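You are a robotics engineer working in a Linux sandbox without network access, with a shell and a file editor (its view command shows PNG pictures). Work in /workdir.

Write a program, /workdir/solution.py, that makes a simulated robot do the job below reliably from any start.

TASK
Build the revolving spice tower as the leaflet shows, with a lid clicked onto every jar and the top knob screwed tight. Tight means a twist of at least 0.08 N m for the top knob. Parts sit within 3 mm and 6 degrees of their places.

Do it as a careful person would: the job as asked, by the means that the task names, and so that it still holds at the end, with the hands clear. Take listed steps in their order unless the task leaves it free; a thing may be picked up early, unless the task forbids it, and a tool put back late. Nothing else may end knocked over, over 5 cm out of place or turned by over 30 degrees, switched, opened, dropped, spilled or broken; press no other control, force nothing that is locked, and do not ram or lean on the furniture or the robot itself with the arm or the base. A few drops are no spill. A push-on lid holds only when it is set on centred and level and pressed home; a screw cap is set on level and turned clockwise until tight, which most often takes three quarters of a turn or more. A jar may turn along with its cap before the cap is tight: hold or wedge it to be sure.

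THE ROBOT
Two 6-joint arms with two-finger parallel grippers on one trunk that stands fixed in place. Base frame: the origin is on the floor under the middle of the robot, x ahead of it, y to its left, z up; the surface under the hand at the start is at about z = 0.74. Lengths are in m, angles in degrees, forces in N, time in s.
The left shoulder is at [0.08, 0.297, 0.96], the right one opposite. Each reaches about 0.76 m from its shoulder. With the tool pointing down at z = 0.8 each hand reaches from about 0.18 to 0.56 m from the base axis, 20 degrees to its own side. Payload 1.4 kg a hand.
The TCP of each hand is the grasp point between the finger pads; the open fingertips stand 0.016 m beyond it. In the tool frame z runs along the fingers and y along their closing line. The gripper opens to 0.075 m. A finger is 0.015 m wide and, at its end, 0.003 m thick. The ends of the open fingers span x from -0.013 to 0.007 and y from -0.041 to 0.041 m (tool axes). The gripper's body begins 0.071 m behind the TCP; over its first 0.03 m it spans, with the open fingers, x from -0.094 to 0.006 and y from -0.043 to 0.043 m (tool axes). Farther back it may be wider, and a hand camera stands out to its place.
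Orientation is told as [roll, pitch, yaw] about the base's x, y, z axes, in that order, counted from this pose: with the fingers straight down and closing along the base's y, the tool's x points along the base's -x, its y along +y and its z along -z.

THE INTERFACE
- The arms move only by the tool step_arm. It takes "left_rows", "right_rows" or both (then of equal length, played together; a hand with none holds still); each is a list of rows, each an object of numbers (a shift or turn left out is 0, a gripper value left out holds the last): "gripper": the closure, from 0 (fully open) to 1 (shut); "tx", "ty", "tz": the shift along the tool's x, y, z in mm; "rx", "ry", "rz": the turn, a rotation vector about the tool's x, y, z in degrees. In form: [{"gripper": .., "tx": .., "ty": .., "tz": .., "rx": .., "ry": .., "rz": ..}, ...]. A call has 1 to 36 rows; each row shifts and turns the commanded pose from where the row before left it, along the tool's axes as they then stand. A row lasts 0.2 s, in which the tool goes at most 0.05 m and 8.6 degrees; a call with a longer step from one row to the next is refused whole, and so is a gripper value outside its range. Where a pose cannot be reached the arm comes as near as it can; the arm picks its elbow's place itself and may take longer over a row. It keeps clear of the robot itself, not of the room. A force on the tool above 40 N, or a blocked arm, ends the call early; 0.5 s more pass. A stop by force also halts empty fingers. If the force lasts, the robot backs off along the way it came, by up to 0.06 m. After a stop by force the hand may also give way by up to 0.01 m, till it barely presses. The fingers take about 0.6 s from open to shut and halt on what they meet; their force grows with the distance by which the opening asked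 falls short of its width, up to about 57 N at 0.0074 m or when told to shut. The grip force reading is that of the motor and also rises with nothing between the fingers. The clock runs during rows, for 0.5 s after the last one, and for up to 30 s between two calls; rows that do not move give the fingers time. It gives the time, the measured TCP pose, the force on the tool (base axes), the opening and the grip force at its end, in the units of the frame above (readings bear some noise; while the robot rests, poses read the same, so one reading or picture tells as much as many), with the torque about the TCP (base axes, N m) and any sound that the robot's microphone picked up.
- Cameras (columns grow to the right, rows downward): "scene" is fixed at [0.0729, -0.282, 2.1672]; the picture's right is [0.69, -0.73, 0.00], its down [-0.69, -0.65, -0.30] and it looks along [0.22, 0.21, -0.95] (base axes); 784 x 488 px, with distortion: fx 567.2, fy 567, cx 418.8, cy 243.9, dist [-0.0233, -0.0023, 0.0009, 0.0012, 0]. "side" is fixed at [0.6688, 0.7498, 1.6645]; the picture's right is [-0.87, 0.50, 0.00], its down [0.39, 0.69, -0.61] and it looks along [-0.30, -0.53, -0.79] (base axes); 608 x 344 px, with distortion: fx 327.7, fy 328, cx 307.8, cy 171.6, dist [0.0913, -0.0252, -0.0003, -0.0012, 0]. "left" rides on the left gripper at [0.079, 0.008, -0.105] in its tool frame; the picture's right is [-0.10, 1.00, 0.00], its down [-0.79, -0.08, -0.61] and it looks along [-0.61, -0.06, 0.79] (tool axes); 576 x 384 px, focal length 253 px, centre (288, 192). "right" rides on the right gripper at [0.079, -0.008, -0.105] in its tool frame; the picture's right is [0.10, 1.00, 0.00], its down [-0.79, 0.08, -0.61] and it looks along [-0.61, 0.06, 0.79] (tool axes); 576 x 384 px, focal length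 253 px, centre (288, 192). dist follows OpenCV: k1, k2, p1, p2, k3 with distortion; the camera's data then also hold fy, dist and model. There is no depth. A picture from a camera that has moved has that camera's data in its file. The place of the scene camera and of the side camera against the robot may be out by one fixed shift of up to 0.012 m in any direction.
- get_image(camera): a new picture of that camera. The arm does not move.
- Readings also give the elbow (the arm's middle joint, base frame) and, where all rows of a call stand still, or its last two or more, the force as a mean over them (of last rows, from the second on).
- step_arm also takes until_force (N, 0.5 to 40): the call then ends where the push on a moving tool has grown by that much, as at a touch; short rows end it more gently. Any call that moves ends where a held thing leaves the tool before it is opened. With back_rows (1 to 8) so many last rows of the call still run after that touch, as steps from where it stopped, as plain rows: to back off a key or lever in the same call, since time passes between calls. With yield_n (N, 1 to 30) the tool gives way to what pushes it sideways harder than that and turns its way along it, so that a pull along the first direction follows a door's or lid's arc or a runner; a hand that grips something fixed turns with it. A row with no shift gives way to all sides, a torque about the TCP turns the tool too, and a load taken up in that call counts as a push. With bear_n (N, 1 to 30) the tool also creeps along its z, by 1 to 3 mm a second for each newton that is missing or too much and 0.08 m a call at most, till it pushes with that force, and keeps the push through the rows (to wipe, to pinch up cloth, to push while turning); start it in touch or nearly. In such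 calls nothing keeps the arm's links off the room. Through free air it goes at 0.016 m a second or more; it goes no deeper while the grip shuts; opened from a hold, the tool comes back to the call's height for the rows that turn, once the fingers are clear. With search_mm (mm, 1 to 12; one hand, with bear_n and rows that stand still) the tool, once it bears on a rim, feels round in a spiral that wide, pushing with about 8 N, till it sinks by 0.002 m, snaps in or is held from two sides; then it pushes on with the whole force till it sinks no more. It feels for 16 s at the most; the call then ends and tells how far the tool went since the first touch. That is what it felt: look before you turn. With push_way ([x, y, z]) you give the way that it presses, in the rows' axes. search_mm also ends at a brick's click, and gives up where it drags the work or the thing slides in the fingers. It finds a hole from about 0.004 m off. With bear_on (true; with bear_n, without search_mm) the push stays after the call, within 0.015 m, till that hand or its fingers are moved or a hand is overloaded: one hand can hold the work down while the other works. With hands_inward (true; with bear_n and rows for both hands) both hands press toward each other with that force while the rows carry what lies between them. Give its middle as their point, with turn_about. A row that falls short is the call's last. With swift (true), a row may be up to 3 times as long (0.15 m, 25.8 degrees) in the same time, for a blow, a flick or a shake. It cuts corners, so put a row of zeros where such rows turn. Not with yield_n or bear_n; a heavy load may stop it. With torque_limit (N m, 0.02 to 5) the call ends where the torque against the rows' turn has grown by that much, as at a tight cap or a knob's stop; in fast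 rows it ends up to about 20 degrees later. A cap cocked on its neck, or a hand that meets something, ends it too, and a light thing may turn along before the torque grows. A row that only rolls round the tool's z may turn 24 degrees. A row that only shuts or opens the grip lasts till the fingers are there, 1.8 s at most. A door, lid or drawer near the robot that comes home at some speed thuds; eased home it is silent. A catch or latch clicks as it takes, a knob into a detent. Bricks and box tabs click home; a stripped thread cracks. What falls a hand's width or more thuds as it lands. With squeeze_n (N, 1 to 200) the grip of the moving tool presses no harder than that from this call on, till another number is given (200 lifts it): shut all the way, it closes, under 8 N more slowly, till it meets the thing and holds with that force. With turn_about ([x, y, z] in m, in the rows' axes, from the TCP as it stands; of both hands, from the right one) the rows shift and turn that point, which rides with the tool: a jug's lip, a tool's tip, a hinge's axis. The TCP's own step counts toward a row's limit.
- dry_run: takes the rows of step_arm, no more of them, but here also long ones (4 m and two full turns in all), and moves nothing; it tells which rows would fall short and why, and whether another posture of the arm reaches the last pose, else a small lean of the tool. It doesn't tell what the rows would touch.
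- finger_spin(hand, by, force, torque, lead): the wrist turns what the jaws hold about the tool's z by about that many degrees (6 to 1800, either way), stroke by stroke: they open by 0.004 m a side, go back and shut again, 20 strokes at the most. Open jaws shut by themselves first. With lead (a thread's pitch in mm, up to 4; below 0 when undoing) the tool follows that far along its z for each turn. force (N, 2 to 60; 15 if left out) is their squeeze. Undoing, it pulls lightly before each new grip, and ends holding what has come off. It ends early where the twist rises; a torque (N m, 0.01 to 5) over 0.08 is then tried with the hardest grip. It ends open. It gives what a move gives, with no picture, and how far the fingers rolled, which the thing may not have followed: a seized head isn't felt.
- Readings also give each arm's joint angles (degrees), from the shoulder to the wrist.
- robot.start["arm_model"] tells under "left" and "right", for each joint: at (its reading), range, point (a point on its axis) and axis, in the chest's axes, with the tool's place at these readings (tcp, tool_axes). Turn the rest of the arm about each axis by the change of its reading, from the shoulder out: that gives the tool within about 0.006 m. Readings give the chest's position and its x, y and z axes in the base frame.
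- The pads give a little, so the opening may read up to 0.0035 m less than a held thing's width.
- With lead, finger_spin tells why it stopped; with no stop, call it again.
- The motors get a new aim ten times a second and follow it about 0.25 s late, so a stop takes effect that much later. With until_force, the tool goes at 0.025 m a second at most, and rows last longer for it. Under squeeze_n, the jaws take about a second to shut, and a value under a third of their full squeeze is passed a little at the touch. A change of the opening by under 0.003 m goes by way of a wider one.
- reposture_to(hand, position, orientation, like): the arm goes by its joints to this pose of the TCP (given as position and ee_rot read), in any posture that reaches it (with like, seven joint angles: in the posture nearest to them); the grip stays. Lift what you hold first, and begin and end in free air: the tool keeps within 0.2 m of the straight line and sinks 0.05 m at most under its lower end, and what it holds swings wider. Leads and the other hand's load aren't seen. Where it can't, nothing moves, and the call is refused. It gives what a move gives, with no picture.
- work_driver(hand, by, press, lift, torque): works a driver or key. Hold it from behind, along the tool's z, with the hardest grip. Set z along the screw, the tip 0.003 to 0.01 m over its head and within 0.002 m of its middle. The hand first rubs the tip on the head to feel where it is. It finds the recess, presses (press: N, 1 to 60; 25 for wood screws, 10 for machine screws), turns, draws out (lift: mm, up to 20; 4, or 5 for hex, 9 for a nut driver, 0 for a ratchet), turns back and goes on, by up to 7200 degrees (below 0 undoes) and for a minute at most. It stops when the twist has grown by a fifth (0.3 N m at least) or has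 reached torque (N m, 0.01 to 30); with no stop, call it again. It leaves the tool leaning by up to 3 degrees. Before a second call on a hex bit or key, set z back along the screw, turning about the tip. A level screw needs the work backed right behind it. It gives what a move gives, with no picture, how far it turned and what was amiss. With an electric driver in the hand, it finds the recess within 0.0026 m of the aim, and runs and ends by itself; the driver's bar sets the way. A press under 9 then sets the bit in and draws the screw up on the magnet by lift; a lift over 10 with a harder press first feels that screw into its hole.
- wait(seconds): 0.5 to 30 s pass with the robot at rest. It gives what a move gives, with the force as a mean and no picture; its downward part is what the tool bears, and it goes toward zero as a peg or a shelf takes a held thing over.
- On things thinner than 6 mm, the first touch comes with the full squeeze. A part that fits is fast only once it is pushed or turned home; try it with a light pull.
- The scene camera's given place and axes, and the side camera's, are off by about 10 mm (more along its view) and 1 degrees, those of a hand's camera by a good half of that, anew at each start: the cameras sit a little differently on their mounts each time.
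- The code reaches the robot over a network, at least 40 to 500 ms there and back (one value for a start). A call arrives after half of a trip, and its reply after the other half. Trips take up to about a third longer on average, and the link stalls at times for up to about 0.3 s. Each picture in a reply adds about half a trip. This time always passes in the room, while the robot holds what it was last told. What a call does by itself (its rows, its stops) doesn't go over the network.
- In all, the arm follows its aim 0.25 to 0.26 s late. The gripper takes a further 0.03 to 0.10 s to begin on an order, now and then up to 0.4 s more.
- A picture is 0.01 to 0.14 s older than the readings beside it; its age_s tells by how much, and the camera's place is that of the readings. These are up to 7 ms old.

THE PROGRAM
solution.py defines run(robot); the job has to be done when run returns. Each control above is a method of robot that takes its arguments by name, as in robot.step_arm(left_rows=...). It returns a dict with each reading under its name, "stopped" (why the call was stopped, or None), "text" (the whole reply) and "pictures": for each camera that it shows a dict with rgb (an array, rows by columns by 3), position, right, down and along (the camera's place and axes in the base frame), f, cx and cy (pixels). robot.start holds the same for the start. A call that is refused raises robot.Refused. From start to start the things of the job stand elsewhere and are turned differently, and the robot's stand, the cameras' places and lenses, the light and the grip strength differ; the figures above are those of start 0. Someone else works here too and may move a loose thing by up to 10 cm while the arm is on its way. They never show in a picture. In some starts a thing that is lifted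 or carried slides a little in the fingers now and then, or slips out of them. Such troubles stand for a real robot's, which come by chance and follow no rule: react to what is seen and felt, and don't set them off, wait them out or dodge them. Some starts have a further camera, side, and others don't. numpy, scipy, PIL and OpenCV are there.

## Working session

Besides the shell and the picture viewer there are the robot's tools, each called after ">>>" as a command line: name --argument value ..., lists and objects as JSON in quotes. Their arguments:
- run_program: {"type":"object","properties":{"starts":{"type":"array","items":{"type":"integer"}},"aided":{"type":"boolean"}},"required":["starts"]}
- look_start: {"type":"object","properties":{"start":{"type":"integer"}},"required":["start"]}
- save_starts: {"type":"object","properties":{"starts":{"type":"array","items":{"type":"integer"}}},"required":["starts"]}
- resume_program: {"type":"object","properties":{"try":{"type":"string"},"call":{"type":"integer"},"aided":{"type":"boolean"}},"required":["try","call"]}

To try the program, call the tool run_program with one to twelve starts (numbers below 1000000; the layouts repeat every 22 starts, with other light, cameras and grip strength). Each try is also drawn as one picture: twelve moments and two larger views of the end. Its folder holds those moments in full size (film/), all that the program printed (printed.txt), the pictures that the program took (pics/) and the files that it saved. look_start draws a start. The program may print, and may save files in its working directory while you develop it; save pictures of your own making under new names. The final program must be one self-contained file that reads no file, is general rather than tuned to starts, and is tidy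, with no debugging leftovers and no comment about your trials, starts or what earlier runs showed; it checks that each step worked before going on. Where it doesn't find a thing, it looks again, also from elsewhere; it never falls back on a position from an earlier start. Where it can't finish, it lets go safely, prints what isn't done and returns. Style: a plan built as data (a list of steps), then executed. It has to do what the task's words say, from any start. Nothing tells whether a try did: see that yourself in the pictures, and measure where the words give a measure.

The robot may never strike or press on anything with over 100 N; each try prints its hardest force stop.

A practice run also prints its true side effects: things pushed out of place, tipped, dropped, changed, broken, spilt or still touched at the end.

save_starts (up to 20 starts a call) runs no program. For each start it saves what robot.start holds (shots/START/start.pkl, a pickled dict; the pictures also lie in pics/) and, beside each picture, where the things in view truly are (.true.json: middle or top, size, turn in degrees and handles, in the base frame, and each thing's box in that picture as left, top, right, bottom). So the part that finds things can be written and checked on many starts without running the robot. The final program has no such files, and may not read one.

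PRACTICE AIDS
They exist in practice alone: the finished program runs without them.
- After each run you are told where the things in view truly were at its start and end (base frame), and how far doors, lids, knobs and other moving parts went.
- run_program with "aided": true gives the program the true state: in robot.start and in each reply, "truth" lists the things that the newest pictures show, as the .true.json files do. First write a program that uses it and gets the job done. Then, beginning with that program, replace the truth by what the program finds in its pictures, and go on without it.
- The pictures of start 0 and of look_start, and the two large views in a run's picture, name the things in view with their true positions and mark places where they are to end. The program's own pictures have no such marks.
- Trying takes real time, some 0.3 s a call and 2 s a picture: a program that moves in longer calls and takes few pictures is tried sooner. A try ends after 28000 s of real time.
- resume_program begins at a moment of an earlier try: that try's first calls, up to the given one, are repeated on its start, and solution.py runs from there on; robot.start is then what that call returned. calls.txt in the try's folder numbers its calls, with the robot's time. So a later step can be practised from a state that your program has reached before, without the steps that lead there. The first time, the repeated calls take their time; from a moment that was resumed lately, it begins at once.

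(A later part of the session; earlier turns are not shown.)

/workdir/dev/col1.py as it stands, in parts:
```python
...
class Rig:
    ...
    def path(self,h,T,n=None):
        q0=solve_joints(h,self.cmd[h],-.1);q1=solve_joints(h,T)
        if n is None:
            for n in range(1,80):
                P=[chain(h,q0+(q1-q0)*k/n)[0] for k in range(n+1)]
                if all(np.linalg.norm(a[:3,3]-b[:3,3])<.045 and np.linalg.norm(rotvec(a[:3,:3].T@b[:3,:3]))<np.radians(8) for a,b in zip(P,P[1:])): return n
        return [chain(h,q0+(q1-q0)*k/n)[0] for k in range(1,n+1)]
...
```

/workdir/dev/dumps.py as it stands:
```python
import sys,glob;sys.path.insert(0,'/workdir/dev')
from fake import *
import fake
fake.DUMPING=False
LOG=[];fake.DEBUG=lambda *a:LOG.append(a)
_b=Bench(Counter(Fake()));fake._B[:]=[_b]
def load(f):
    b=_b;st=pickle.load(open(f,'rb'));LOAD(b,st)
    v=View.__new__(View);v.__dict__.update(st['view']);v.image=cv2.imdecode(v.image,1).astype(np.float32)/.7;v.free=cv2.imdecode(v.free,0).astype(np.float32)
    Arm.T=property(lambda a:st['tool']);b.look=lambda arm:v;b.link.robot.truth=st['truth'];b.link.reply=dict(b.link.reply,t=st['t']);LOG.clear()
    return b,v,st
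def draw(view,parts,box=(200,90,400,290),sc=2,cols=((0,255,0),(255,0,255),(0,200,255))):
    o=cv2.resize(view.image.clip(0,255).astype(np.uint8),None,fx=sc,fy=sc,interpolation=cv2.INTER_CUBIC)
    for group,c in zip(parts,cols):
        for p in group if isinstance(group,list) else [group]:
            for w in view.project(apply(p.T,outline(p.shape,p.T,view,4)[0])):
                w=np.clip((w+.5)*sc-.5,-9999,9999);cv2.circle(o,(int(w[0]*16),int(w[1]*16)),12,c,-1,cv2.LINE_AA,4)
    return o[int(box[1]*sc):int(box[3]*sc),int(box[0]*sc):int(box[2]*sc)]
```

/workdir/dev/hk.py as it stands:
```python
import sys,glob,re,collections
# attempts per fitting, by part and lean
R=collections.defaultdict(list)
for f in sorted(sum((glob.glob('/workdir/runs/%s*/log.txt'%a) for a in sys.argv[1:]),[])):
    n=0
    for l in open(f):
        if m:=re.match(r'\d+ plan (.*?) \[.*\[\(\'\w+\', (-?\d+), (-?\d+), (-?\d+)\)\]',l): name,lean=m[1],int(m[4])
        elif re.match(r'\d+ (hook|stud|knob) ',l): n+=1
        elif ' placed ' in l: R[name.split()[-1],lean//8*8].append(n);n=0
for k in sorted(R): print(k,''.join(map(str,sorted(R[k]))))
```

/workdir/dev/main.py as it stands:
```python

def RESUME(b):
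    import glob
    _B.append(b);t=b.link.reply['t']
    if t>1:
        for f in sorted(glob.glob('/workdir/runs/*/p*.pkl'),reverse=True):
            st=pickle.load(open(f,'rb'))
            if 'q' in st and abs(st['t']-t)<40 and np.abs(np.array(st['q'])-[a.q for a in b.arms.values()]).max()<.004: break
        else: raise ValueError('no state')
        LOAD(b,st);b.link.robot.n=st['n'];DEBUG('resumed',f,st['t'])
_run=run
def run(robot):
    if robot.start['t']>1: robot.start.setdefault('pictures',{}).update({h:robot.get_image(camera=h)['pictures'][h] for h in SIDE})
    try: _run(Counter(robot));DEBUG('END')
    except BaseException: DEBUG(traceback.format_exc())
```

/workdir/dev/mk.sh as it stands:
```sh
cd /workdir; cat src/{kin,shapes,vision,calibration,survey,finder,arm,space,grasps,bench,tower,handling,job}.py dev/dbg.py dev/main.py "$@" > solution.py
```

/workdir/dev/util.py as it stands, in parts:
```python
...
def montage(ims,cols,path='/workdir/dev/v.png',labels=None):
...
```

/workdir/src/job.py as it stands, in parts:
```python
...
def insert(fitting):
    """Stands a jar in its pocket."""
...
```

```bash
cd /workdir; cat src/finder.py
```

```text
# ---------------------------------------------------------------- finding the parts

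LEAFLET_HALF, LEAFLET_PROFILE = 0.22, ((-0.005, 0), (0.13, 0.28), (0.22, 0))

class Site:
    """The table, the mat on it and the leaflet that stands behind the mat."""

    def __init__(self, overhead, mat):
        self.mat = mat
        self.middle = mat.T[:3, 3]
        self.xs = self.middle[0] + np.arange(-0.3, 0.37, 0.004)
        self.ys = self.middle[1] + np.arange(-0.63, 0.63, 0.004)
        self.floor = grid(self.xs, self.ys, [TABLE_Z]).reshape(len(self.xs), len(self.ys), 3)
        uv = overhead.project(self.floor)
        colours, shown = sample(overhead.image, uv), overhead.shows(uv)
        wood = self.opened((warmth(colours) > 0.25) & shown, 3)
        self.front = self.near_edge(wood)
        bare = ~wood & shown
        self.leaflet = self.tent(bare & (self.floor[..., 0] > self.middle[0]) & (mat.depth(self.floor) < -0.01)
                                 & (np.abs(self.floor[..., 1] - self.middle[1]) < 0.4))
        self.floor[..., 2] = self.ground(self.floor)

    @staticmethod
    def opened(mask, size):
        return cv2.morphologyEx(mask.astype(np.uint8), cv2.MORPH_OPEN, np.ones((size, size))) > 0

    def near_edge(self, mask):
        """The two ends of the straight side that a patch on the table turns to the robot."""
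        points = np.array([(self.xs[column.argmax()], y) for column, y in zip(mask.T, self.ys) if column.any()])
        lines = zip(points[::3], points[len(points) // 3::3])
        x, y = points[max((np.abs((points - a) @ (unit(b - a)[::-1] * (1, -1))) < 0.006 for a, b in lines), key=sum)].T
        return np.stack([np.polyval(np.polyfit(y, x, 1), y[[0, -1]]), y[[0, -1]]], 1)

    def tent(self, pale):
        """The leaflet's frame: x runs backward from the middle of its lower edge."""
        patches = cv2.findContours(np.uint8(self.opened(pale, 3)), cv2.RETR_EXTERNAL, cv2.CHAIN_APPROX_SIMPLE)[0]
        if not patches or cv2.contourArea(paper := max(patches, key=cv2.contourArea)) < 500:
            return pose(None, (*self.middle[:2] + (0.19, 0), TABLE_Z))
        a, b = self.near_edge(cv2.fillConvexPoly(np.zeros(pale.shape, np.uint8), cv2.convexHull(paper), 1))
        return pose(rot_z(math.atan2(a[0] - b[0], b[1] - a[1])), (*(a + b) / 2, TABLE_Z))

    def cover_leaflet(self, view):
        corners = apply(self.leaflet, [(x, y * LEAFLET_HALF, z) for x, z in LEAFLET_PROFILE for y in np.linspace(-1, 1, 9)])
        ahead = (corners - view.eye) @ view.T[:3, 2] > 0.02
        if ahead.sum() > 2:
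            view.cover(corners[ahead])

    def ground(self, points):
        return np.where(self.mat.depth(points) > 0, MAT_Z, TABLE_Z)

    def behind_front(self, points):
        (x0, y0), (x1, y1) = self.front
        return points[..., 0] - x0 - (points[..., 1] - y0) * (x1 - x0) / (y1 - y0)

    def inside_table(self, points):
        return np.min([self.behind_front(points), points[..., 1] - self.ys[0], self.ys[-1] - points[..., 1]], 0)

    def postures(self, shape, middle):
        """Groups of poses in which a part may rest about here: standing, astride the mat's edge, on its side."""
        depth = self.mat.depth(middle)
        spins = [rot_z(a) for a in np.radians(np.arange(0, 90, 6) if len(shape.pockets) else [0])]
        levels = [MAT_Z] * int(depth > -0.025) + [TABLE_Z] * int(depth < 0.025 - shape.base)
        standing = [pose(spin, (*middle[:2], z)) for z in levels for spin in spins]
        if -shape.base - 0.03 < depth < 0.015:
            for span in (1.05, 1.35, 1.8):
                tilt = math.asin(min((MAT_Z - TABLE_Z) / (span * shape.base), 0.5))
                R = rot(np.cross(UP, self.mat.outward(middle)) * tilt)
                place = (*middle[:2] - R[:2, 2] * shape.height / 2, TABLE_Z + shape.base * math.sin(tilt))
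                standing += [pose(R @ spin, place) for spin in spins]
        yield standing
        if shape.radius < shape.height < 0.1:
            turns = [rot_z(a) @ rot_y(math.pi / 2) for a in np.radians(np.arange(0, 360, 15))]
            yield [pose(R, (*middle[:2], z + shape.radius) - R[:, 2] * shape.height / 2) for z in levels for R in turns]

    def slack(self, part):
        """Stands a part exactly upright where it must be, and tells how its pose is still free."""
        spin = 1 if len(part.shape.pockets) else FIRM
        depth = self.mat.depth(part.place)
        if part.axis[2] > math.cos(0.003 / part.shape.base) and not -part.shape.base + 0.004 < depth < -0.002:
            part.T = pose(upright(part.T)[:3, :3], (*part.middle[:2], MAT_Z if depth > -0.003 else TABLE_Z))
            return 1, 1, FIRM, FIRM, FIRM, spin
        return 1, 1, 0.002, 0.1, 0.1, 0.1

    def settle(self, part):
        """Raises a part that was fitted as sunk into the bench."""
        points = np.vstack(hull_points(part))
        part.T = shifted(part.T, UP * max(self.ground(points).min() - points[:, 2].min(), 0))

    def share(self, view, colour):
        """For each pixel: how surely it shows a part of this colour, and whether that can be told there."""
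        if colour not in ("glass", "cream"):
            return colour_share(view.image, colour), view.free
        rows, columns = view.free.shape
        coarse = view.on_plane(grid(np.arange(0.5, rows, 2), np.arange(0.5, columns, 2))[:, ::-1], MAT_Z - 0.004)
        on_mat, on_table = (cv2.resize(d.reshape(rows // 2, -1).astype(np.float32), (columns, rows))
                            for d in (self.mat.depth(coarse), self.inside_table(coarse)))
        mat, wood = (on_mat > 0.006) & (view.free > 0), (on_mat < -0.008) & (on_table > 0.004) & (view.free > 0)
        soft = cv2.GaussianBlur(view.image, (0, 0), 1.2)
        share = ramp(warmth(soft), 0.29, 0.22)
        if mat.sum() > 100:
            usual = np.median(soft[mat], 0)
            paler = np.maximum(ramp(warmth(soft) - warmth(usual), 0.015, 0.04), ramp(soft[..., 0] / usual[0], 1.3, 1.6))
            share = np.where(mat, paler, share)
        return share, (mat | wood).astype(np.float32)


def upright(T):
    """T turned the shortest way, about its origin, till its z axis points up."""
    lean = np.cross(T[:3, 2], UP)
    return nudged(T, np.r_[0, 0, 0, unit(lean) * math.atan2(np.linalg.norm(lean), T[2, 2])])


def match(part, views, others, shifts=np.zeros((1, 3))):
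    """From 0 to 1, how plainly the views show the part when it is moved by each of the shifts.

    Where a view has a map of patches, the part must also fill its patch and end where that ends.
    """
    edged, edges, filled, fills = np.zeros(len(shifts)), 1.0, 0, 0
    for view in views:
        points, _, normals, kinds, tint = open_edges(view, part, others)
        if len(points) < 8:
            continue
        weight, some = math.sqrt(len(points)), slice(None, None, len(points) // 90 + 1)
        points, normals, kinds = points[some], np.float32(normals[some]), kinds[some]
        uv = view.project(apply(part.T, points))
        if len(shifts) > 1:
            moved = np.stack([view.project(apply(part.T, points) + MM * e) - uv for e in np.eye(3)])
            uv = uv + np.tensordot(shifts / MM, moved, 1)
        uv = np.float32(uv).reshape(len(shifts), -1, 2)
        contrast = edge_contrast(view, uv, normals, kinds, tint)
        plain = (kinds == CREASE) | (kinds == PALE_RIM)
        along = normals[plain, ::-1] * np.float32([1, -1])
        contrast[:, plain] -= edge_contrast(view, uv[:, plain], along, kinds[plain], tint)
        light = sample(view.image, uv[len(uv) // 2]).mean()
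        edged += np.tanh(contrast / (1 + 0.07 * light)).mean(1) * weight
        edges += weight
        rim = (kinds >= RIM) & (points[:, 2] < 0.1)
        if view.patches is not None and rim.any():
            inner, outer = (sample(view.patches, uv[:, rim] + k * normals[rim]) for k in (-2, 3))
            filled += (inner - outer).mean(1) * weight
            fills += (np.abs(inner) + np.abs(outer)).mean(1) * weight
    return edged / edges if np.ndim(fills) == 0 else (edged / edges + filled / (fills + 8)) / 2


def slide_to_match(part, views, others, shifts):
    scores = match(part, views, others, shifts)
    part.T = shifted(part.T, shifts[scores.argmax()])
    return scores.max()


def level_shifts(span, step):
    line = np.arange(-span, span + step / 2, step)
    return grid(line, line, [0])


def fit_pose(part, views, others, slack, reaches=(4, 3, 2.5), frame=None, riders=()):
    """Nudges a part onto its edges and those of the parts it bears, and tells how plainly it then shows.

    slack is how far it may shift along, and turn about, the axes of the frame (the base's if left out).
    """
    start, loose = part.T, np.diag(np.asarray(slack, float))
    if frame is not None:
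        R = frame[:3, :3]
        loose = np.block([[R, np.cross(R.T, part.place - frame[:3, 3]).T], [0 * R, R]]) @ loose
    firmness = np.linalg.inv(loose).T @ np.linalg.inv(loose)
    for reach in reaches:
        H, g = firmness, firmness @ difference(part.T, start)
        for seen in filter(None, (sight(view, thing, others, reach) for view in views for thing in (part, *riders))):
            miss, _, J = seen.misses()
            J[:, 3:] += np.cross(seen.thing.place - part.place, J[:, :3])
            weight = 1 / (1 + (4 * miss / reach) ** 2) / seen.noise ** 2
            H, g = H + J.T * weight @ J, g + J.T * weight @ miss
        twist, pivot = -np.linalg.solve(H, g), part.place
        for thing in (part, *riders):
            thing.T = shifted(turned(thing.T, pivot, twist[3:]), twist[:3])
    return match(part, views, others)[0]


def best_views(views, place, count=5):
    showing = [view for view in views if view.shows(view.project(place[None]))[0]]
    return sorted(showing, key=lambda v: (v.camera != "scene") * np.linalg.norm(v.eye - place) / v.f[0])[:count]


def recognise(site, shapes, place, views, others):
    """Parts of these shapes in their best poses about here, each with how plainly it shows."""
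    views, results = best_views(views, place), []
    for groups in zip(*(site.postures(shape, place) for shape in shapes)):
        for shape, poses in zip(shapes, groups):
            guesses = [Part(shape, T) for T in poses]
            scores = [slide_to_match(part, views, others, level_shifts(0.02, 0.0025)) for part in guesses]
            for k in np.argsort(scores)[-3:]:
                fit_pose(guesses[k], views, others, site.slack(guesses[k]))
                results.append((fit_pose(guesses[k], views, others, site.slack(guesses[k])), guesses[k]))
        if results and max(score for score, _ in results) > CERTAIN:
            break
    return results


def hull_points(part):
    a = np.linspace(0, 2 * np.pi, 16, endpoint=False)
    return [apply(part.T, np.vstack([np.stack([x + outer * np.cos(a), y + outer * np.sin(a), z + 0 * a], 1)
                                     for z in (bottom, top)])) for x, y, outer, _, bottom, top in part.shape.tubes]


def with_patches(site, view, colour, known):
    """The view with a map: 1 on this colour where no known part explains it, -1 off it, 0 where unsure."""
    masked, view = copy.copy(view), copy.copy(view)
    masked.free = view.free.copy()
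    for corners in (c for part in known if part.in_sight(view) for c in hull_points(part)):
        masked.cover(corners)
    share, sure = site.share(masked, colour)
    view.patches = np.float32((2 * share - 1) * sure)
    return view


def likely_places(site, shape, views):
    """Where the views agree on a patch of about the shape's size, best first."""
    total, weight = 0, 0.3
    spots = site.floor + UP * min(shape.height / 2, 0.02) * (shape.radius < 0.05)
    for view in views:
        patch = sample(view.patches, view.project(spots)) * unit(view.eye - spots)[..., 2] ** 4
        total, weight = total + np.maximum(patch, 0), weight + np.abs(patch)
    disc = cv2.getStructuringElement(cv2.MORPH_ELLIPSE, (2 * int(shape.radius / 0.004) + 1,) * 2)
    heat = cv2.filter2D(total / weight * (site.inside_table(spots) > -0.01), -1, disc / disc.sum())
    heat = cv2.GaussianBlur(heat, (0, 0), 1)
    peaks = (heat == cv2.dilate(heat, disc, iterations=2)) & (heat > (0.15 if shape.radius < 0.05 else 0.4))
    return list(spots[peaks][np.argsort(-heat[peaks])])


def overlap(a, b):
    return np.linalg.norm((a.middle - b.middle)[:2]) < (a.shape.radius + b.shape.radius) * 0.8


def find_parts(site, views, wanted, known=()):
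    """Looks for one part of each shape in wanted, among the things that are not yet known."""
    found, wanted = [], list(wanted)
    for group in SEARCH_ORDER:
        shapes = [shape for shape in group if shape in wanted]
        if not shapes:
            continue
        others = [*known, *found]
        marked = [with_patches(site, view, shapes[0].colour, others) for view in views]
        places = likely_places(site, shapes[0], marked)[:sum(wanted.count(s) for s in shapes) + 3]
        results = [result for place in places for result in recognise(site, shapes, place, marked, others)]
        for score, part in sorted(results, key=lambda result: -result[0]):
            if score > PLAIN and part.shape in wanted and not any(overlap(part, p) for p in [*known, *found]):
                wanted.remove(part.shape)
                found.append(part)
    return found


PLAIN, CERTAIN = 0.45, 0.72
SEARCH_ORDER = [(LARGE_LID,), (SMALL_LID,), (FOOT, LARGE_CAROUSEL), (SMALL_CAROUSEL,), (KNOB,),
                (SMALL_JAR, LARGE_JAR, SPACER)]
```

```bash
cd /workdir; bash dev/mk.sh; cd dev; timeout 550 python3 fake.py 022_start93 p09 | grep -vE "descend|hover|held|twist" | cut -c1-160 | tail -14
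```

```text
649 placed yellow lid 0.8 True
649 === saved p20_ call 367
649 plan top knob [ 0.45 -0.12  0.75] [0. 0. 1.] 2.808 [('right', 40, 40, 40)]
667 grip 32.0 32.0
694 knob 1.0 0.1 [11.7 -3.  19.4]
718 knob -0.5 0.1 [10.2 -3.1 19.2]
741 knob 2.5 -0.0 [13.2 -3.2 19.4]
765 knob -2.0 0.1 [ 8.7 -3.1 19.4]
789 knob 4.0 0.1 [14.8 -3.  19.5]
789 TROUBLE in fit Trouble: the top knob does not go into its place
793 placed top knob 0.8 False
793 === saved p21_ call 439
1110 END
 real 11.900367259979248
```

>>> run_program --starts '[140,141,143,144,147,148]' --aided true

```text
start 140: the program ran to its end; ended at 1449 s after 710 calls; force stops 0; side effects: none; picture: runs/024_start140/film.png
truly, at the start (base frame, m): spice tower foot middle [0.54, -0.06, 0.838], turned -90.0 degrees; large carousel middle [0.556, 0.117, 0.764], turned -7.0 degrees; large spice jar middle [0.323, 0.027, 0.767], turned 1.0 degrees; large spice jar middle [0.401, 0.159, 0.776], turned 39.0 degrees; large spice jar middle [0.525, 0.28, 0.776], turned 177.0 degrees; large spice jar middle [0.45, 0.318, 0.776], turned -29.0 degrees; small carousel middle [0.577, -0.278, 0.78], turned -22.0 degrees; small spice jar middle [0.412, -0.369, 0.772], turned 89.0 degrees; small spice jar middle [0.396, -0.013, 0.772], turned 57.0 degrees; small spice jar middle [0.328, -0.07, 0.763], turned -1.0 degrees; small spice jar middle [0.334, -0.498, 0.758], turned -174.0 degrees; spacer tube middle [0.328, 0.096, 0.767], turned -164.0 degrees; large spice jar lid middle [0.571, 0.413, 0.746], turned -53.0 degrees; large spice jar lid middle [0.741, 0.315, 0.746], turned 41.0 degrees; large spice jar lid middle [0.358, 0.393, 0.746], turned 84.0 degrees; large spice jar lid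 middle [0.379, 0.237, 0.755], turned 97.0 degrees
truly, at the end (base frame, m): spice tower foot middle [0.539, -0.061, 0.838], turned -90.0 degrees; large carousel middle [0.539, -0.06, 0.782], turned -95.0 degrees; large spice jar middle [0.503, -0.091, 0.798], turned -18.0 degrees; large spice jar middle [0.509, -0.025, 0.798], turned -62.0 degrees; large spice jar middle [0.573, -0.03, 0.798], turned 40.0 degrees; large spice jar middle [0.568, -0.095, 0.798], turned 105.0 degrees; small carousel middle [0.538, -0.06, 0.883], turned 61.0 degrees; small spice jar middle [0.578, -0.049, 0.879], turned -54.0 degrees; small spice jar middle [0.549, -0.101, 0.879], turned 122.0 degrees; small spice jar middle [0.497, -0.072, 0.879], turned 66.0 degrees; small spice jar middle [0.526, -0.02, 0.879], turned 148.0 degrees; spacer tube middle [0.539, -0.061, 0.824], turned 136.0 degrees; large spice jar lid middle [0.568, -0.095, 0.825], turned 65.0 degrees; large spice jar lid middle [0.509, -0.025, 0.825], turned -8.0 degrees; large spice jar lid middle [0.503, -0.091, 0.825], turned 96.0 degrees; large spice jar lid middle [0.573, -0.03, 0.825], turned -88.0 degrees
The spice tower is built.

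start 141: the program ran to its end; ended at 2036 s after 928 calls; force stops 0; side effects: none; picture: runs/024_start141/film.png
truly, at the start (base frame, m): spice tower foot middle [0.54, 0.04, 0.838], turned -90.0 degrees; large carousel middle [0.578, 0.225, 0.764], turned -90.0 degrees; large spice jar middle [0.433, 0.489, 0.767], turned -168.0 degrees; large spice jar middle [0.331, 0.202, 0.767], turned 156.0 degrees; large spice jar middle [0.549, 0.37, 0.776], turned 151.0 degrees; large spice jar middle [0.378, 0.377, 0.776], turned -42.0 degrees; small carousel middle [0.578, -0.145, 0.78], turned -90.0 degrees; small spice jar middle [0.339, -0.037, 0.763], turned -13.0 degrees; small spice jar middle [0.342, -0.105, 0.763], turned 77.0 degrees; small spice jar middle [0.471, -0.167, 0.772], turned -103.0 degrees; small spice jar middle [0.369, -0.39, 0.763], turned -140.0 degrees; spacer tube middle [0.344, 0.255, 0.767], turned -95.0 degrees; large spice jar lid middle [0.353, 0.474, 0.746], turned 19.0 degrees; large spice jar lid middle [0.438, 0.199, 0.755], turned -26.0 degrees; large spice jar lid middle [0.735, 0.384, 0.746], turned -118.0 degrees; large spice jar lid middle [0.51, 0.519, 0.746], turned -34.0 degrees
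truly, at the end (base frame, m): spice tower foot middle [0.537, 0.042, 0.838], turned -92.0 degrees; large carousel middle [0.537, 0.042, 0.782], turned -85.0 degrees; large spice jar middle [0.571, 0.013, 0.798], turned -69.0 degrees; large spice jar middle [0.566, 0.077, 0.798], turned -32.0 degrees; large spice jar middle [0.507, 0.007, 0.798], turned -168.0 degrees; large spice jar middle [0.501, 0.072, 0.798], turned -98.0 degrees; small carousel middle [0.537, 0.042, 0.883], turned -18.0 degrees; small spice jar middle [0.499, 0.024, 0.879], turned 68.0 degrees; small spice jar middle [0.518, 0.08, 0.879], turned 69.0 degrees; small spice jar middle [0.574, 0.062, 0.879], turned 143.0 degrees; small spice jar middle [0.556, 0.005, 0.879], turned -4.0 degrees; spacer tube middle [0.537, 0.042, 0.824], turned -111.0 degrees; large spice jar lid middle [0.507, 0.007, 0.825], turned 38.0 degrees; large spice jar lid middle [0.566, 0.077, 0.825], turned 152.0 degrees; large spice jar lid middle [0.501, 0.072, 0.825], turned -165.0 degrees; large spice jar lid middle [0.571, 0.013, 0.825], turned 75.0 degrees
The spice tower is built.

start 143: the program ran to its end; ended at 1647 s after 806 calls; force stops 0; side effects: none; picture: runs/024_start143/film.png
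truly, at the start (base frame, m): spice tower foot middle [0.54, 0.04, 0.838], turned -90.0 degrees; large carousel middle [0.578, 0.225, 0.764], turned -90.0 degrees; large spice jar middle [0.422, 0.295, 0.776], turned -172.0 degrees; large spice jar middle [0.363, 0.493, 0.767], turned -143.0 degrees; large spice jar middle [0.336, 0.397, 0.771], turned -109.0 degrees; large spice jar middle [0.443, 0.393, 0.776], turned -90.0 degrees; small carousel middle [0.578, -0.145, 0.78], turned -90.0 degrees; small spice jar middle [0.335, 0.15, 0.763], turned -65.0 degrees; small spice jar middle [0.681, -0.408, 0.763], turned 55.0 degrees; small spice jar middle [0.446, -0.408, 0.763], turned -100.0 degrees; small spice jar middle [0.721, -0.246, 0.763], turned 36.0 degrees; spacer tube middle [0.324, 0.004, 0.75], turned -95.0 degrees; large spice jar lid middle [0.551, 0.516, 0.746], turned 6.0 degrees; large spice jar lid middle [0.334, 0.273, 0.746], turned 14.0 degrees; large spice jar lid middle [0.676, 0.351, 0.752], turned 142.0 degrees; large spice jar lid middle [0.457, 0.226, 0.755], turned -89.0 degrees
truly, at the end (base frame, m): spice tower foot middle [0.541, 0.042, 0.838], turned -93.0 degrees; large carousel middle [0.541, 0.042, 0.782], turned -87.0 degrees; large spice jar middle [0.507, 0.073, 0.798], turned 153.0 degrees; large spice jar middle [0.51, 0.008, 0.798], turned -122.0 degrees; large spice jar middle [0.572, 0.076, 0.798], turned 148.0 degrees; large spice jar middle [0.575, 0.012, 0.798], turned 30.0 degrees; small carousel middle [0.541, 0.042, 0.883], turned -91.0 degrees; small spice jar middle [0.512, 0.072, 0.879], turned -82.0 degrees; small spice jar middle [0.57, 0.012, 0.879], turned -167.0 degrees; small spice jar middle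 [0.51, 0.013, 0.879], turned -51.0 degrees; small spice jar middle [0.571, 0.071, 0.879], turned -105.0 degrees; spacer tube middle [0.541, 0.042, 0.824], turned 120.0 degrees; large spice jar lid middle [0.572, 0.076, 0.825], turned -147.0 degrees; large spice jar lid middle [0.507, 0.073, 0.825], turned 1.0 degrees; large spice jar lid middle [0.51, 0.008, 0.825], turned -169.0 degrees; large spice jar lid middle [0.575, 0.012, 0.825], turned 58.0 degrees
The spice tower is built.

start 144: the program ran to its end; ended at 1620 s after 808 calls; force stops 0; side effects: none; picture: runs/024_start144/film.png
truly, at the start (base frame, m): spice tower foot middle [0.526, -0.107, 0.838], turned 90.0 degrees; large carousel middle [0.528, 0.075, 0.764], turned -90.0 degrees; large spice jar middle [0.693, 0.136, 0.767], turned -117.0 degrees; large spice jar middle [0.262, 0.098, 0.762], turned -92.0 degrees; large spice jar middle [0.35, 0.21, 0.776], turned 2.0 degrees; large spice jar middle [0.617, 0.358, 0.767], turned -91.0 degrees; small carousel middle [0.528, -0.295, 0.78], turned -90.0 degrees; small spice jar middle [0.273, -0.109, 0.763], turned -74.0 degrees; small spice jar middle [0.414, -0.397, 0.772], turned 44.0 degrees; small spice jar middle [0.273, -0.281, 0.763], turned -121.0 degrees; small spice jar middle [0.523, -0.458, 0.772], turned -66.0 degrees; spacer tube middle [0.34, 0.015, 0.776], turned -96.0 degrees; large spice jar lid middle [0.427, 0.158, 0.755], turned -90.0 degrees; large spice jar lid middle [0.532, 0.202, 0.755], turned 82.0 degrees; large spice jar lid middle [0.494, 0.278, 0.753], turned 173.0 degrees; large spice jar lid middle [0.379, 0.347, 0.746], turned 160.0 degrees
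truly, at the end (base frame, m): spice tower foot middle [0.525, -0.107, 0.838], turned 90.0 degrees; large carousel middle [0.525, -0.107, 0.782], turned -7.0 degrees; large spice jar middle [0.496, -0.071, 0.798], turned -116.0 degrees; large spice jar middle [0.561, -0.079, 0.798], turned -136.0 degrees; large spice jar middle [0.554, -0.144, 0.798], turned 71.0 degrees; large spice jar middle [0.489, -0.135, 0.798], turned -60.0 degrees; small carousel middle [0.525, -0.108, 0.883], turned 164.0 degrees; small spice jar middle [0.561, -0.087, 0.879], turned -83.0 degrees; small spice jar middle [0.545, -0.144, 0.879], turned -68.0 degrees; small spice jar middle [0.504, -0.071, 0.879], turned -114.0 degrees; spacer tube middle [0.525, -0.107, 0.824], turned 159.0 degrees; large spice jar lid middle [0.561, -0.079, 0.825], turned 60.0 degrees; large spice jar lid middle [0.554, -0.144, 0.825], turned -134.0 degrees; large spice jar lid middle [0.496, -0.071, 0.825], turned 74.0 degrees; large spice jar lid middle [0.489, -0.135, 0.825], turned -170.0 degrees; small spice jar lid middle [0.561, -0.087, 0.901], turned -123.0 degrees
The spice tower is built.

start 147: the program ran to its end; ended at 1624 s after 810 calls; force stops 0; side effects: none; picture: runs/024_start147/film.png
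truly, at the start (base frame, m): spice tower foot middle [0.608, -0.124, 0.838], turned 165.0 degrees; large carousel middle [0.628, 0.075, 0.764], turned -90.0 degrees; large spice jar middle [0.393, 0.0, 0.772], turned -161.0 degrees; large spice jar middle [0.449, -0.1, 0.776], turned -58.0 degrees; large spice jar middle [0.417, 0.154, 0.776], turned -164.0 degrees; large spice jar middle [0.704, 0.235, 0.776], turned -152.0 degrees; small carousel middle [0.628, -0.295, 0.78], turned -90.0 degrees; small spice jar middle [0.671, -0.41, 0.772], turned -80.0 degrees; small spice jar middle [0.463, -0.24, 0.772], turned 45.0 degrees; small spice jar middle [0.467, -0.466, 0.772], turned -70.0 degrees; small spice jar middle [0.524, -0.373, 0.772], turned 41.0 degrees; spacer tube middle [0.384, -0.309, 0.767], turned -87.0 degrees; large spice jar lid middle [0.527, 0.158, 0.755], turned -90.0 degrees; large spice jar lid middle [0.434, 0.328, 0.746], turned 14.0 degrees; large spice jar lid middle [0.628, 0.268, 0.755], turned 39.0 degrees; large spice jar lid middle [0.53, 0.332, 0.746], turned -119.0 degrees
truly, at the end (base frame, m): spice tower foot middle [0.606, -0.125, 0.838], turned 164.0 degrees; large carousel middle [0.606, -0.125, 0.782], turned 142.0 degrees; large spice jar middle [0.612, -0.171, 0.798], turned -90.0 degrees; large spice jar middle [0.56, -0.13, 0.798], turned -83.0 degrees; large spice jar middle [0.601, -0.08, 0.798], turned 62.0 degrees; large spice jar middle [0.651, -0.12, 0.798], turned 43.0 degrees; small carousel middle [0.606, -0.125, 0.883], turned -112.0 degrees; small spice jar middle [0.622, -0.164, 0.879], turned 38.0 degrees; small spice jar middle [0.644, -0.109, 0.879], turned -117.0 degrees; small spice jar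 middle [0.567, -0.142, 0.879], turned -30.0 degrees; small spice jar middle [0.589, -0.087, 0.879], turned -19.0 degrees; spacer tube middle [0.606, -0.125, 0.824], turned -36.0 degrees; large spice jar lid middle [0.601, -0.08, 0.825], turned 143.0 degrees; large spice jar lid middle [0.651, -0.12, 0.825], turned 128.0 degrees; large spice jar lid middle [0.56, -0.13, 0.825], turned -23.0 degrees; large spice jar lid middle [0.612, -0.171, 0.825], turned -104.0 degrees
The spice tower is built.

start 148: the program ran to its end; ended at 1567 s after 751 calls; force stops 0; side effects: none; picture: runs/024_start148/film.png
truly, at the start (base frame, m): spice tower foot middle [0.54, 0.09, 0.838], turned -90.0 degrees; large carousel middle [0.563, 0.306, 0.764], turned -2.0 degrees; large spice jar middle [0.34, 0.171, 0.772], turned 150.0 degrees; large spice jar middle [0.325, 0.366, 0.767], turned 97.0 degrees; large spice jar middle [0.407, 0.279, 0.776], turned 83.0 degrees; large spice jar middle [0.403, 0.391, 0.776], turned 23.0 degrees; small carousel middle [0.589, -0.136, 0.78], turned 104.0 degrees; small spice jar middle [0.466, -0.031, 0.772], turned 157.0 degrees; small spice jar middle [0.335, 0.051, 0.763], turned 88.0 degrees; small spice jar middle [0.331, -0.204, 0.763], turned -82.0 degrees; small spice jar middle [0.31, -0.015, 0.763], turned -79.0 degrees; spacer tube middle [0.406, -0.173, 0.776], turned -71.0 degrees; large spice jar lid middle [0.494, 0.541, 0.746], turned -120.0 degrees; large spice jar lid middle [0.675, 0.437, 0.752], turned 152.0 degrees; large spice jar lid middle [0.409, 0.555, 0.746], turned -124.0 degrees; large spice jar lid middle [0.624, 0.534, 0.746], turned -119.0 degrees
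truly, at the end (base frame, m): spice tower foot middle [0.539, 0.09, 0.838], turned -90.0 degrees; large carousel middle [0.539, 0.09, 0.782], turned 101.0 degrees; large spice jar middle [0.565, 0.128, 0.798], turned 66.0 degrees; large spice jar middle [0.501, 0.117, 0.798], turned 17.0 degrees; large spice jar middle [0.513, 0.052, 0.798], turned 140.0 degrees; large spice jar middle [0.577, 0.065, 0.798], turned 157.0 degrees; small carousel middle [0.539, 0.091, 0.883], turned -169.0 degrees; small spice jar middle [0.563, 0.126, 0.879], turned 73.0 degrees; small spice jar middle [0.505, 0.114, 0.879], turned 103.0 degrees; small spice jar middle [0.575, 0.067, 0.879], turned 130.0 degrees; small spice jar middle [0.516, 0.055, 0.879], turned 27.0 degrees; spacer tube middle [0.539, 0.091, 0.824], turned -18.0 degrees; large spice jar lid middle [0.565, 0.128, 0.825], turned 88.0 degrees; large spice jar lid middle [0.501, 0.117, 0.825], turned 110.0 degrees; large spice jar lid middle [0.577, 0.065, 0.825], turned -15.0 degrees; large spice jar lid middle [0.513, 0.052, 0.825], turned -85.0 degrees
The spice tower is built.
```

```bash
cd /workdir; for r in runs/024_*; do echo == $r; grep -E "TROUBLE|FORGET|search |TEXT|knob [-0-9]|not confirmed|touch " $r/log.txt | cut -c1-150; grep twist $r/log.txt | awk '{printf "%s ",$3}'; echo; grep -o "heard.*" $r/log.txt | sort | uniq -c; done; python3 dev/hk.py 024; ls runs/024_start144/film
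```

```text
== runs/024_start140
569 TROUBLE the tower did not show where it was ['__init__', 'look', 'confirm']
630 TROUBLE the tower did not show where it was ['__init__', 'look', 'confirm']
1056 hover top knob 0.738 [2.3 0.3 0.5]
1086 knob 1.0 5.5 [2.1 0.4 5.6]
1089 placed top knob 0.672 True
0.05 0.05 0.02 0.07 0.02 0.03 0.03 0.07 0.05 0.02 0.04 0.03 0.07 0.0 0.04 0.01 0.07 0.05 0.36 0.24 
      8 heard': 'snap'}
== runs/024_start141
167 not confirmed spacer tube [ 0.65 -0.28  0.75]
167 search 17 [('small jar', [0.339, -0.038, 0.741], [0.0, 0.0, 1.0]), ('small jar', [0.342, -0.106, 0.741], [-0.0, 0.0, 1.0])] ['spacer tube']
627 touch yellow lid right [  5.  93.  30. -10.  66. -72.] [25.04 14.92  2.26] 70.0 [-56.29 -32.5    0.  ]
649 FORGET yellow lid [ 0.78 -0.22  0.74]
677 search 4 [('yellow lid', [0.729, -0.24, 0.74], [-0.0, -0.0, 1.0]), ('spacer tube', [0.341, 0.255, 0.749], [0.01, -0.01, 1.0])] []
722 TROUBLE the tower did not show where it was ['__init__', 'look', 'confirm']
1020 search 4 [] []
1264 hover top knob 0.641 [ 2.7 -0.9  0.7]
1302 knob 1.0 9.4 [13.8 -2.7 19.9]
1328 knob -0.5 8.9 [13.9 -4.7 20.9]
1352 knob 2.5 7.4 [ 4.7 -1.2  4. ]
1355 placed top knob 0.675 True
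1828 placed top knob 0.495 True
1828 TROUBLE the top knob is not tight ['tighten']
0.04 0.05 0.0 0.04 0.02 0.06 0.04 0.09 -0.03 0.02 0.06 0.05 0.04 0.01 0.03 0.07 0.04 0.03 0.12 0.14 0.08 0.17 0.16 0.11 0.07 0.2 0.18 0.2 0.2 0.17 0.16 0.2 0.17 0.27 0.23 
      8 heard': 'snap'}
== runs/024_start143
562 TROUBLE the tower did not show where it was ['__init__', 'look', 'confirm']
649 TROUBLE the tower did not show where it was ['__init__', 'look', 'confirm']
1122 hover top knob 0.001 [-5.4  0.2 -1.4]
1122 FORGET top knob [0.43 0.03 0.75]
1122 TROUBLE the top knob is no longer where it was ['fetch', 'pick', 'see_loose']
1139 search 4 [('top knob', [0.407, -0.06, 0.749], [0.0, -0.0, 1.0])] []
1148 hover top knob 0.604 [1.7 0.2 0.4]
1178 knob 1.0 10.9 [12.  -2.5 22.5]
1208 knob -0.5 11.7 [12.2 -2.6 23.1]
1238 knob 2.5 10.4 [ 5.1 -1.4  6.4]
1242 placed top knob 0.588 True
0.08 0.04 0.07 0.03 0.04 0.06 0.04 0.03 0.04 0.05 0.05 0.05 0.07 0.09 0.07 0.05 0.04 0.04 0.17 0.15 0.24 0.25 
      8 heard': 'snap'}
== runs/024_start144
487 FORGET red lid [0.43 0.16 0.75]
487 TROUBLE the red lid is no longer where it was ['fetch', 'pick', 'see_loose']
517 search 4 [('red lid', [0.426, 0.088, 0.749], [-0.0, 0.0, 1.0])] []
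814 TROUBLE the tower did not show where it was ['__init__', 'look', 'confirm']
1235 hover top knob 0.612 [2.9 0.3 0.5]
1273 knob 1.0 6.1 [ 1.6 -0.   5.9]
1276 placed top knob 0.778 True
0.06 0.03 0.07 0.07 0.04 0.02 0.03 0.09 0.04 0.06 0.05 0.09 0.07 0.04 0.04 0.08 0.04 0.04 0.39 0.24 
      8 heard': 'snap'}
== runs/024_start147
718 TROUBLE the tower did not show where it was ['__init__', 'look', 'confirm']
777 TROUBLE the tower did not show where it was ['__init__', 'look', 'confirm']
1018 search 4 [] []
1214 hover top knob 0.599 [1.8 0.9 0.5]
1243 knob 1.0 6.6 [ 2.1 -0.9  5.7]
1247 placed top knob 0.669 True
0.05 0.04 0.07 0.04 0.03 0.03 0.06 0.0 0.04 -0.02 0.03 0.03 0.03 0.07 0.02 0.02 0.09 0.07 0.34 0.28 
      8 heard': 'snap'}
== runs/024_start148
543 touch red lid left [ 22.  24. 117.  -7.  88.   0.] [4.24 0.01 4.24] 45.0 [ 0.    0.   36.25]
649 TROUBLE the tower did not show where it was ['__init__', 'look', 'confirm']
1179 hover top knob 0.645 [ 1.2 -0.2  0.3]
1210 knob 1.0 4.2 [ 2.9 -0.9  4. ]
1213 placed top knob 0.713 True
0.06 0.06 0.07 0.06 0.07 0.02 0.06 0.02 0.01 0.06 0.06 0.03 0.08 0.06 0.02 0.08 0.08 0.04 0.31 0.25 
      8 heard': 'snap'}
('carousel', 32) 1111
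('carousel', 40) 11
('carousel', 48) 1111
('carousel', 56) 11
('jar', 16) 11112
('jar', 24) 1111111112
('jar', 32) 111111112
('jar', 40) 1111111111111111113
('jar', 48) 11111
('knob', 32) 11
('knob', 40) 01133
('lid', 32) 11111
('lid', 40) 11111111111111111111
('lid', 48) 11111111111111111111111
('tube', 40) 1111
('tube', 56) 1
('tube', 80) 1
00_0s.png
01_47s.png
02_99s.png
03_166s.png
04_268s.png
05_397s.png
06_608s.png
07_799s.png
08_961s.png
09_1183s.png
10_1381s.png
11_1620s.png
```

```bash
cd /workdir; python3 - <<'EOF'
import sys; sys.path.insert(0,'/workdir/dev')
from util import *
ims=[]
for s in (140,141,143,144,147,148):
    f=sorted(glob.glob(f'/workdir/runs/024_start{s}/s*placed_top_knob.jpg'))[0]
    ims.append(cv2.resize(np.array(Image.open(f))[0:520,300:860],None,fx=.55,fy=.55,interpolation=cv2.INTER_AREA))
montage(ims,6)
im=Image.open('/workdir/runs/024_start144/film.png');print(im.size)
EOF
cat dev/se.py; cat dev/sv4.py; head -5 runs/024_start141/log.txt
```

```text
(1280, 1000)
from dumps import *
import util
def loads(f):
    b=_b;st=pickle.load(open(f,'rb'));LOAD(b,st);V=[]
    for d in st['views']:
        v=View.__new__(View);v.__dict__.update(d);v.image=v.image.astype(np.float32);v.free=v.free.astype(np.float32);V.append(v)
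    return b,V
from dumps import _b
if __name__=='__main__':
    ims=[]
    for f in sys.argv[4:]:
        b,V=loads('/workdir/runs/'+f);shape=[s for s in SHAPES if s.name==sys.argv[1]][0];p=Part(shape,pose(None,(float(sys.argv[2]),float(sys.argv[3]),.74)))
        marked=[with_patches(b.site,v,shape.colour,b.parts) for v in V];pl=likely_places(b.site,shape,marked);print(np.round(pl,3))
        for x in pl[:3]: print([(round(s,2),q.place.round(3)) for s,q in recognise(b.site,[shape],x,marked,b.parts)])
        for v in best_views(V,p.middle,4):
            c=v.project(p.middle);im=draw(v,[p],(0,0,900,900),1)*(.5+.5*v.free[...,None]);ims.append(util.crop(im,*c,80,2))
    util.montage(ims,4)
from sv import *
np.set_printoptions(precision=1)
for run in sys.argv[1:]:
    b=replay(run);b.survey();T=truth(run);E=[]
    for p in b.parts:
        t=min(T,key=lambda t:np.linalg.norm(np.array(t['centre'])-p.middle))
        if np.linalg.norm(t['centre']-p.middle)<.02:E.append(p.middle-t['centre'])
    E=np.array(E)*1e3;z=np.array([(a.calibration.values-Calibration.USUAL)/Calibration.SPREAD for a in b.arms.values()])
    print(run,len(b.parts),E.mean(0),E.std(0),*[np.degrees(a.calibration.values[[0,1,2,3,22]]) for a in b.arms.values()],'z',np.abs(z).max(1),np.abs(z).argmax(1),flush=True)
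    b.link.robot.n=0;b.out=None;fake.SAVE(b,'/tmp/sv_'+run,True)
75 survey 17 19 0.283
167 === saved search0167 call 80
167 not confirmed spacer tube [ 0.65 -0.28  0.75]
167 search 17 [('small jar', [0.339, -0.038, 0.741], [0.0, 0.0, 1.0]), ('small jar', [0.342, -0.106, 0.741], [-0.0, 0.0, 1.0])] ['spacer tube']
167 === saved p01 call 80
```

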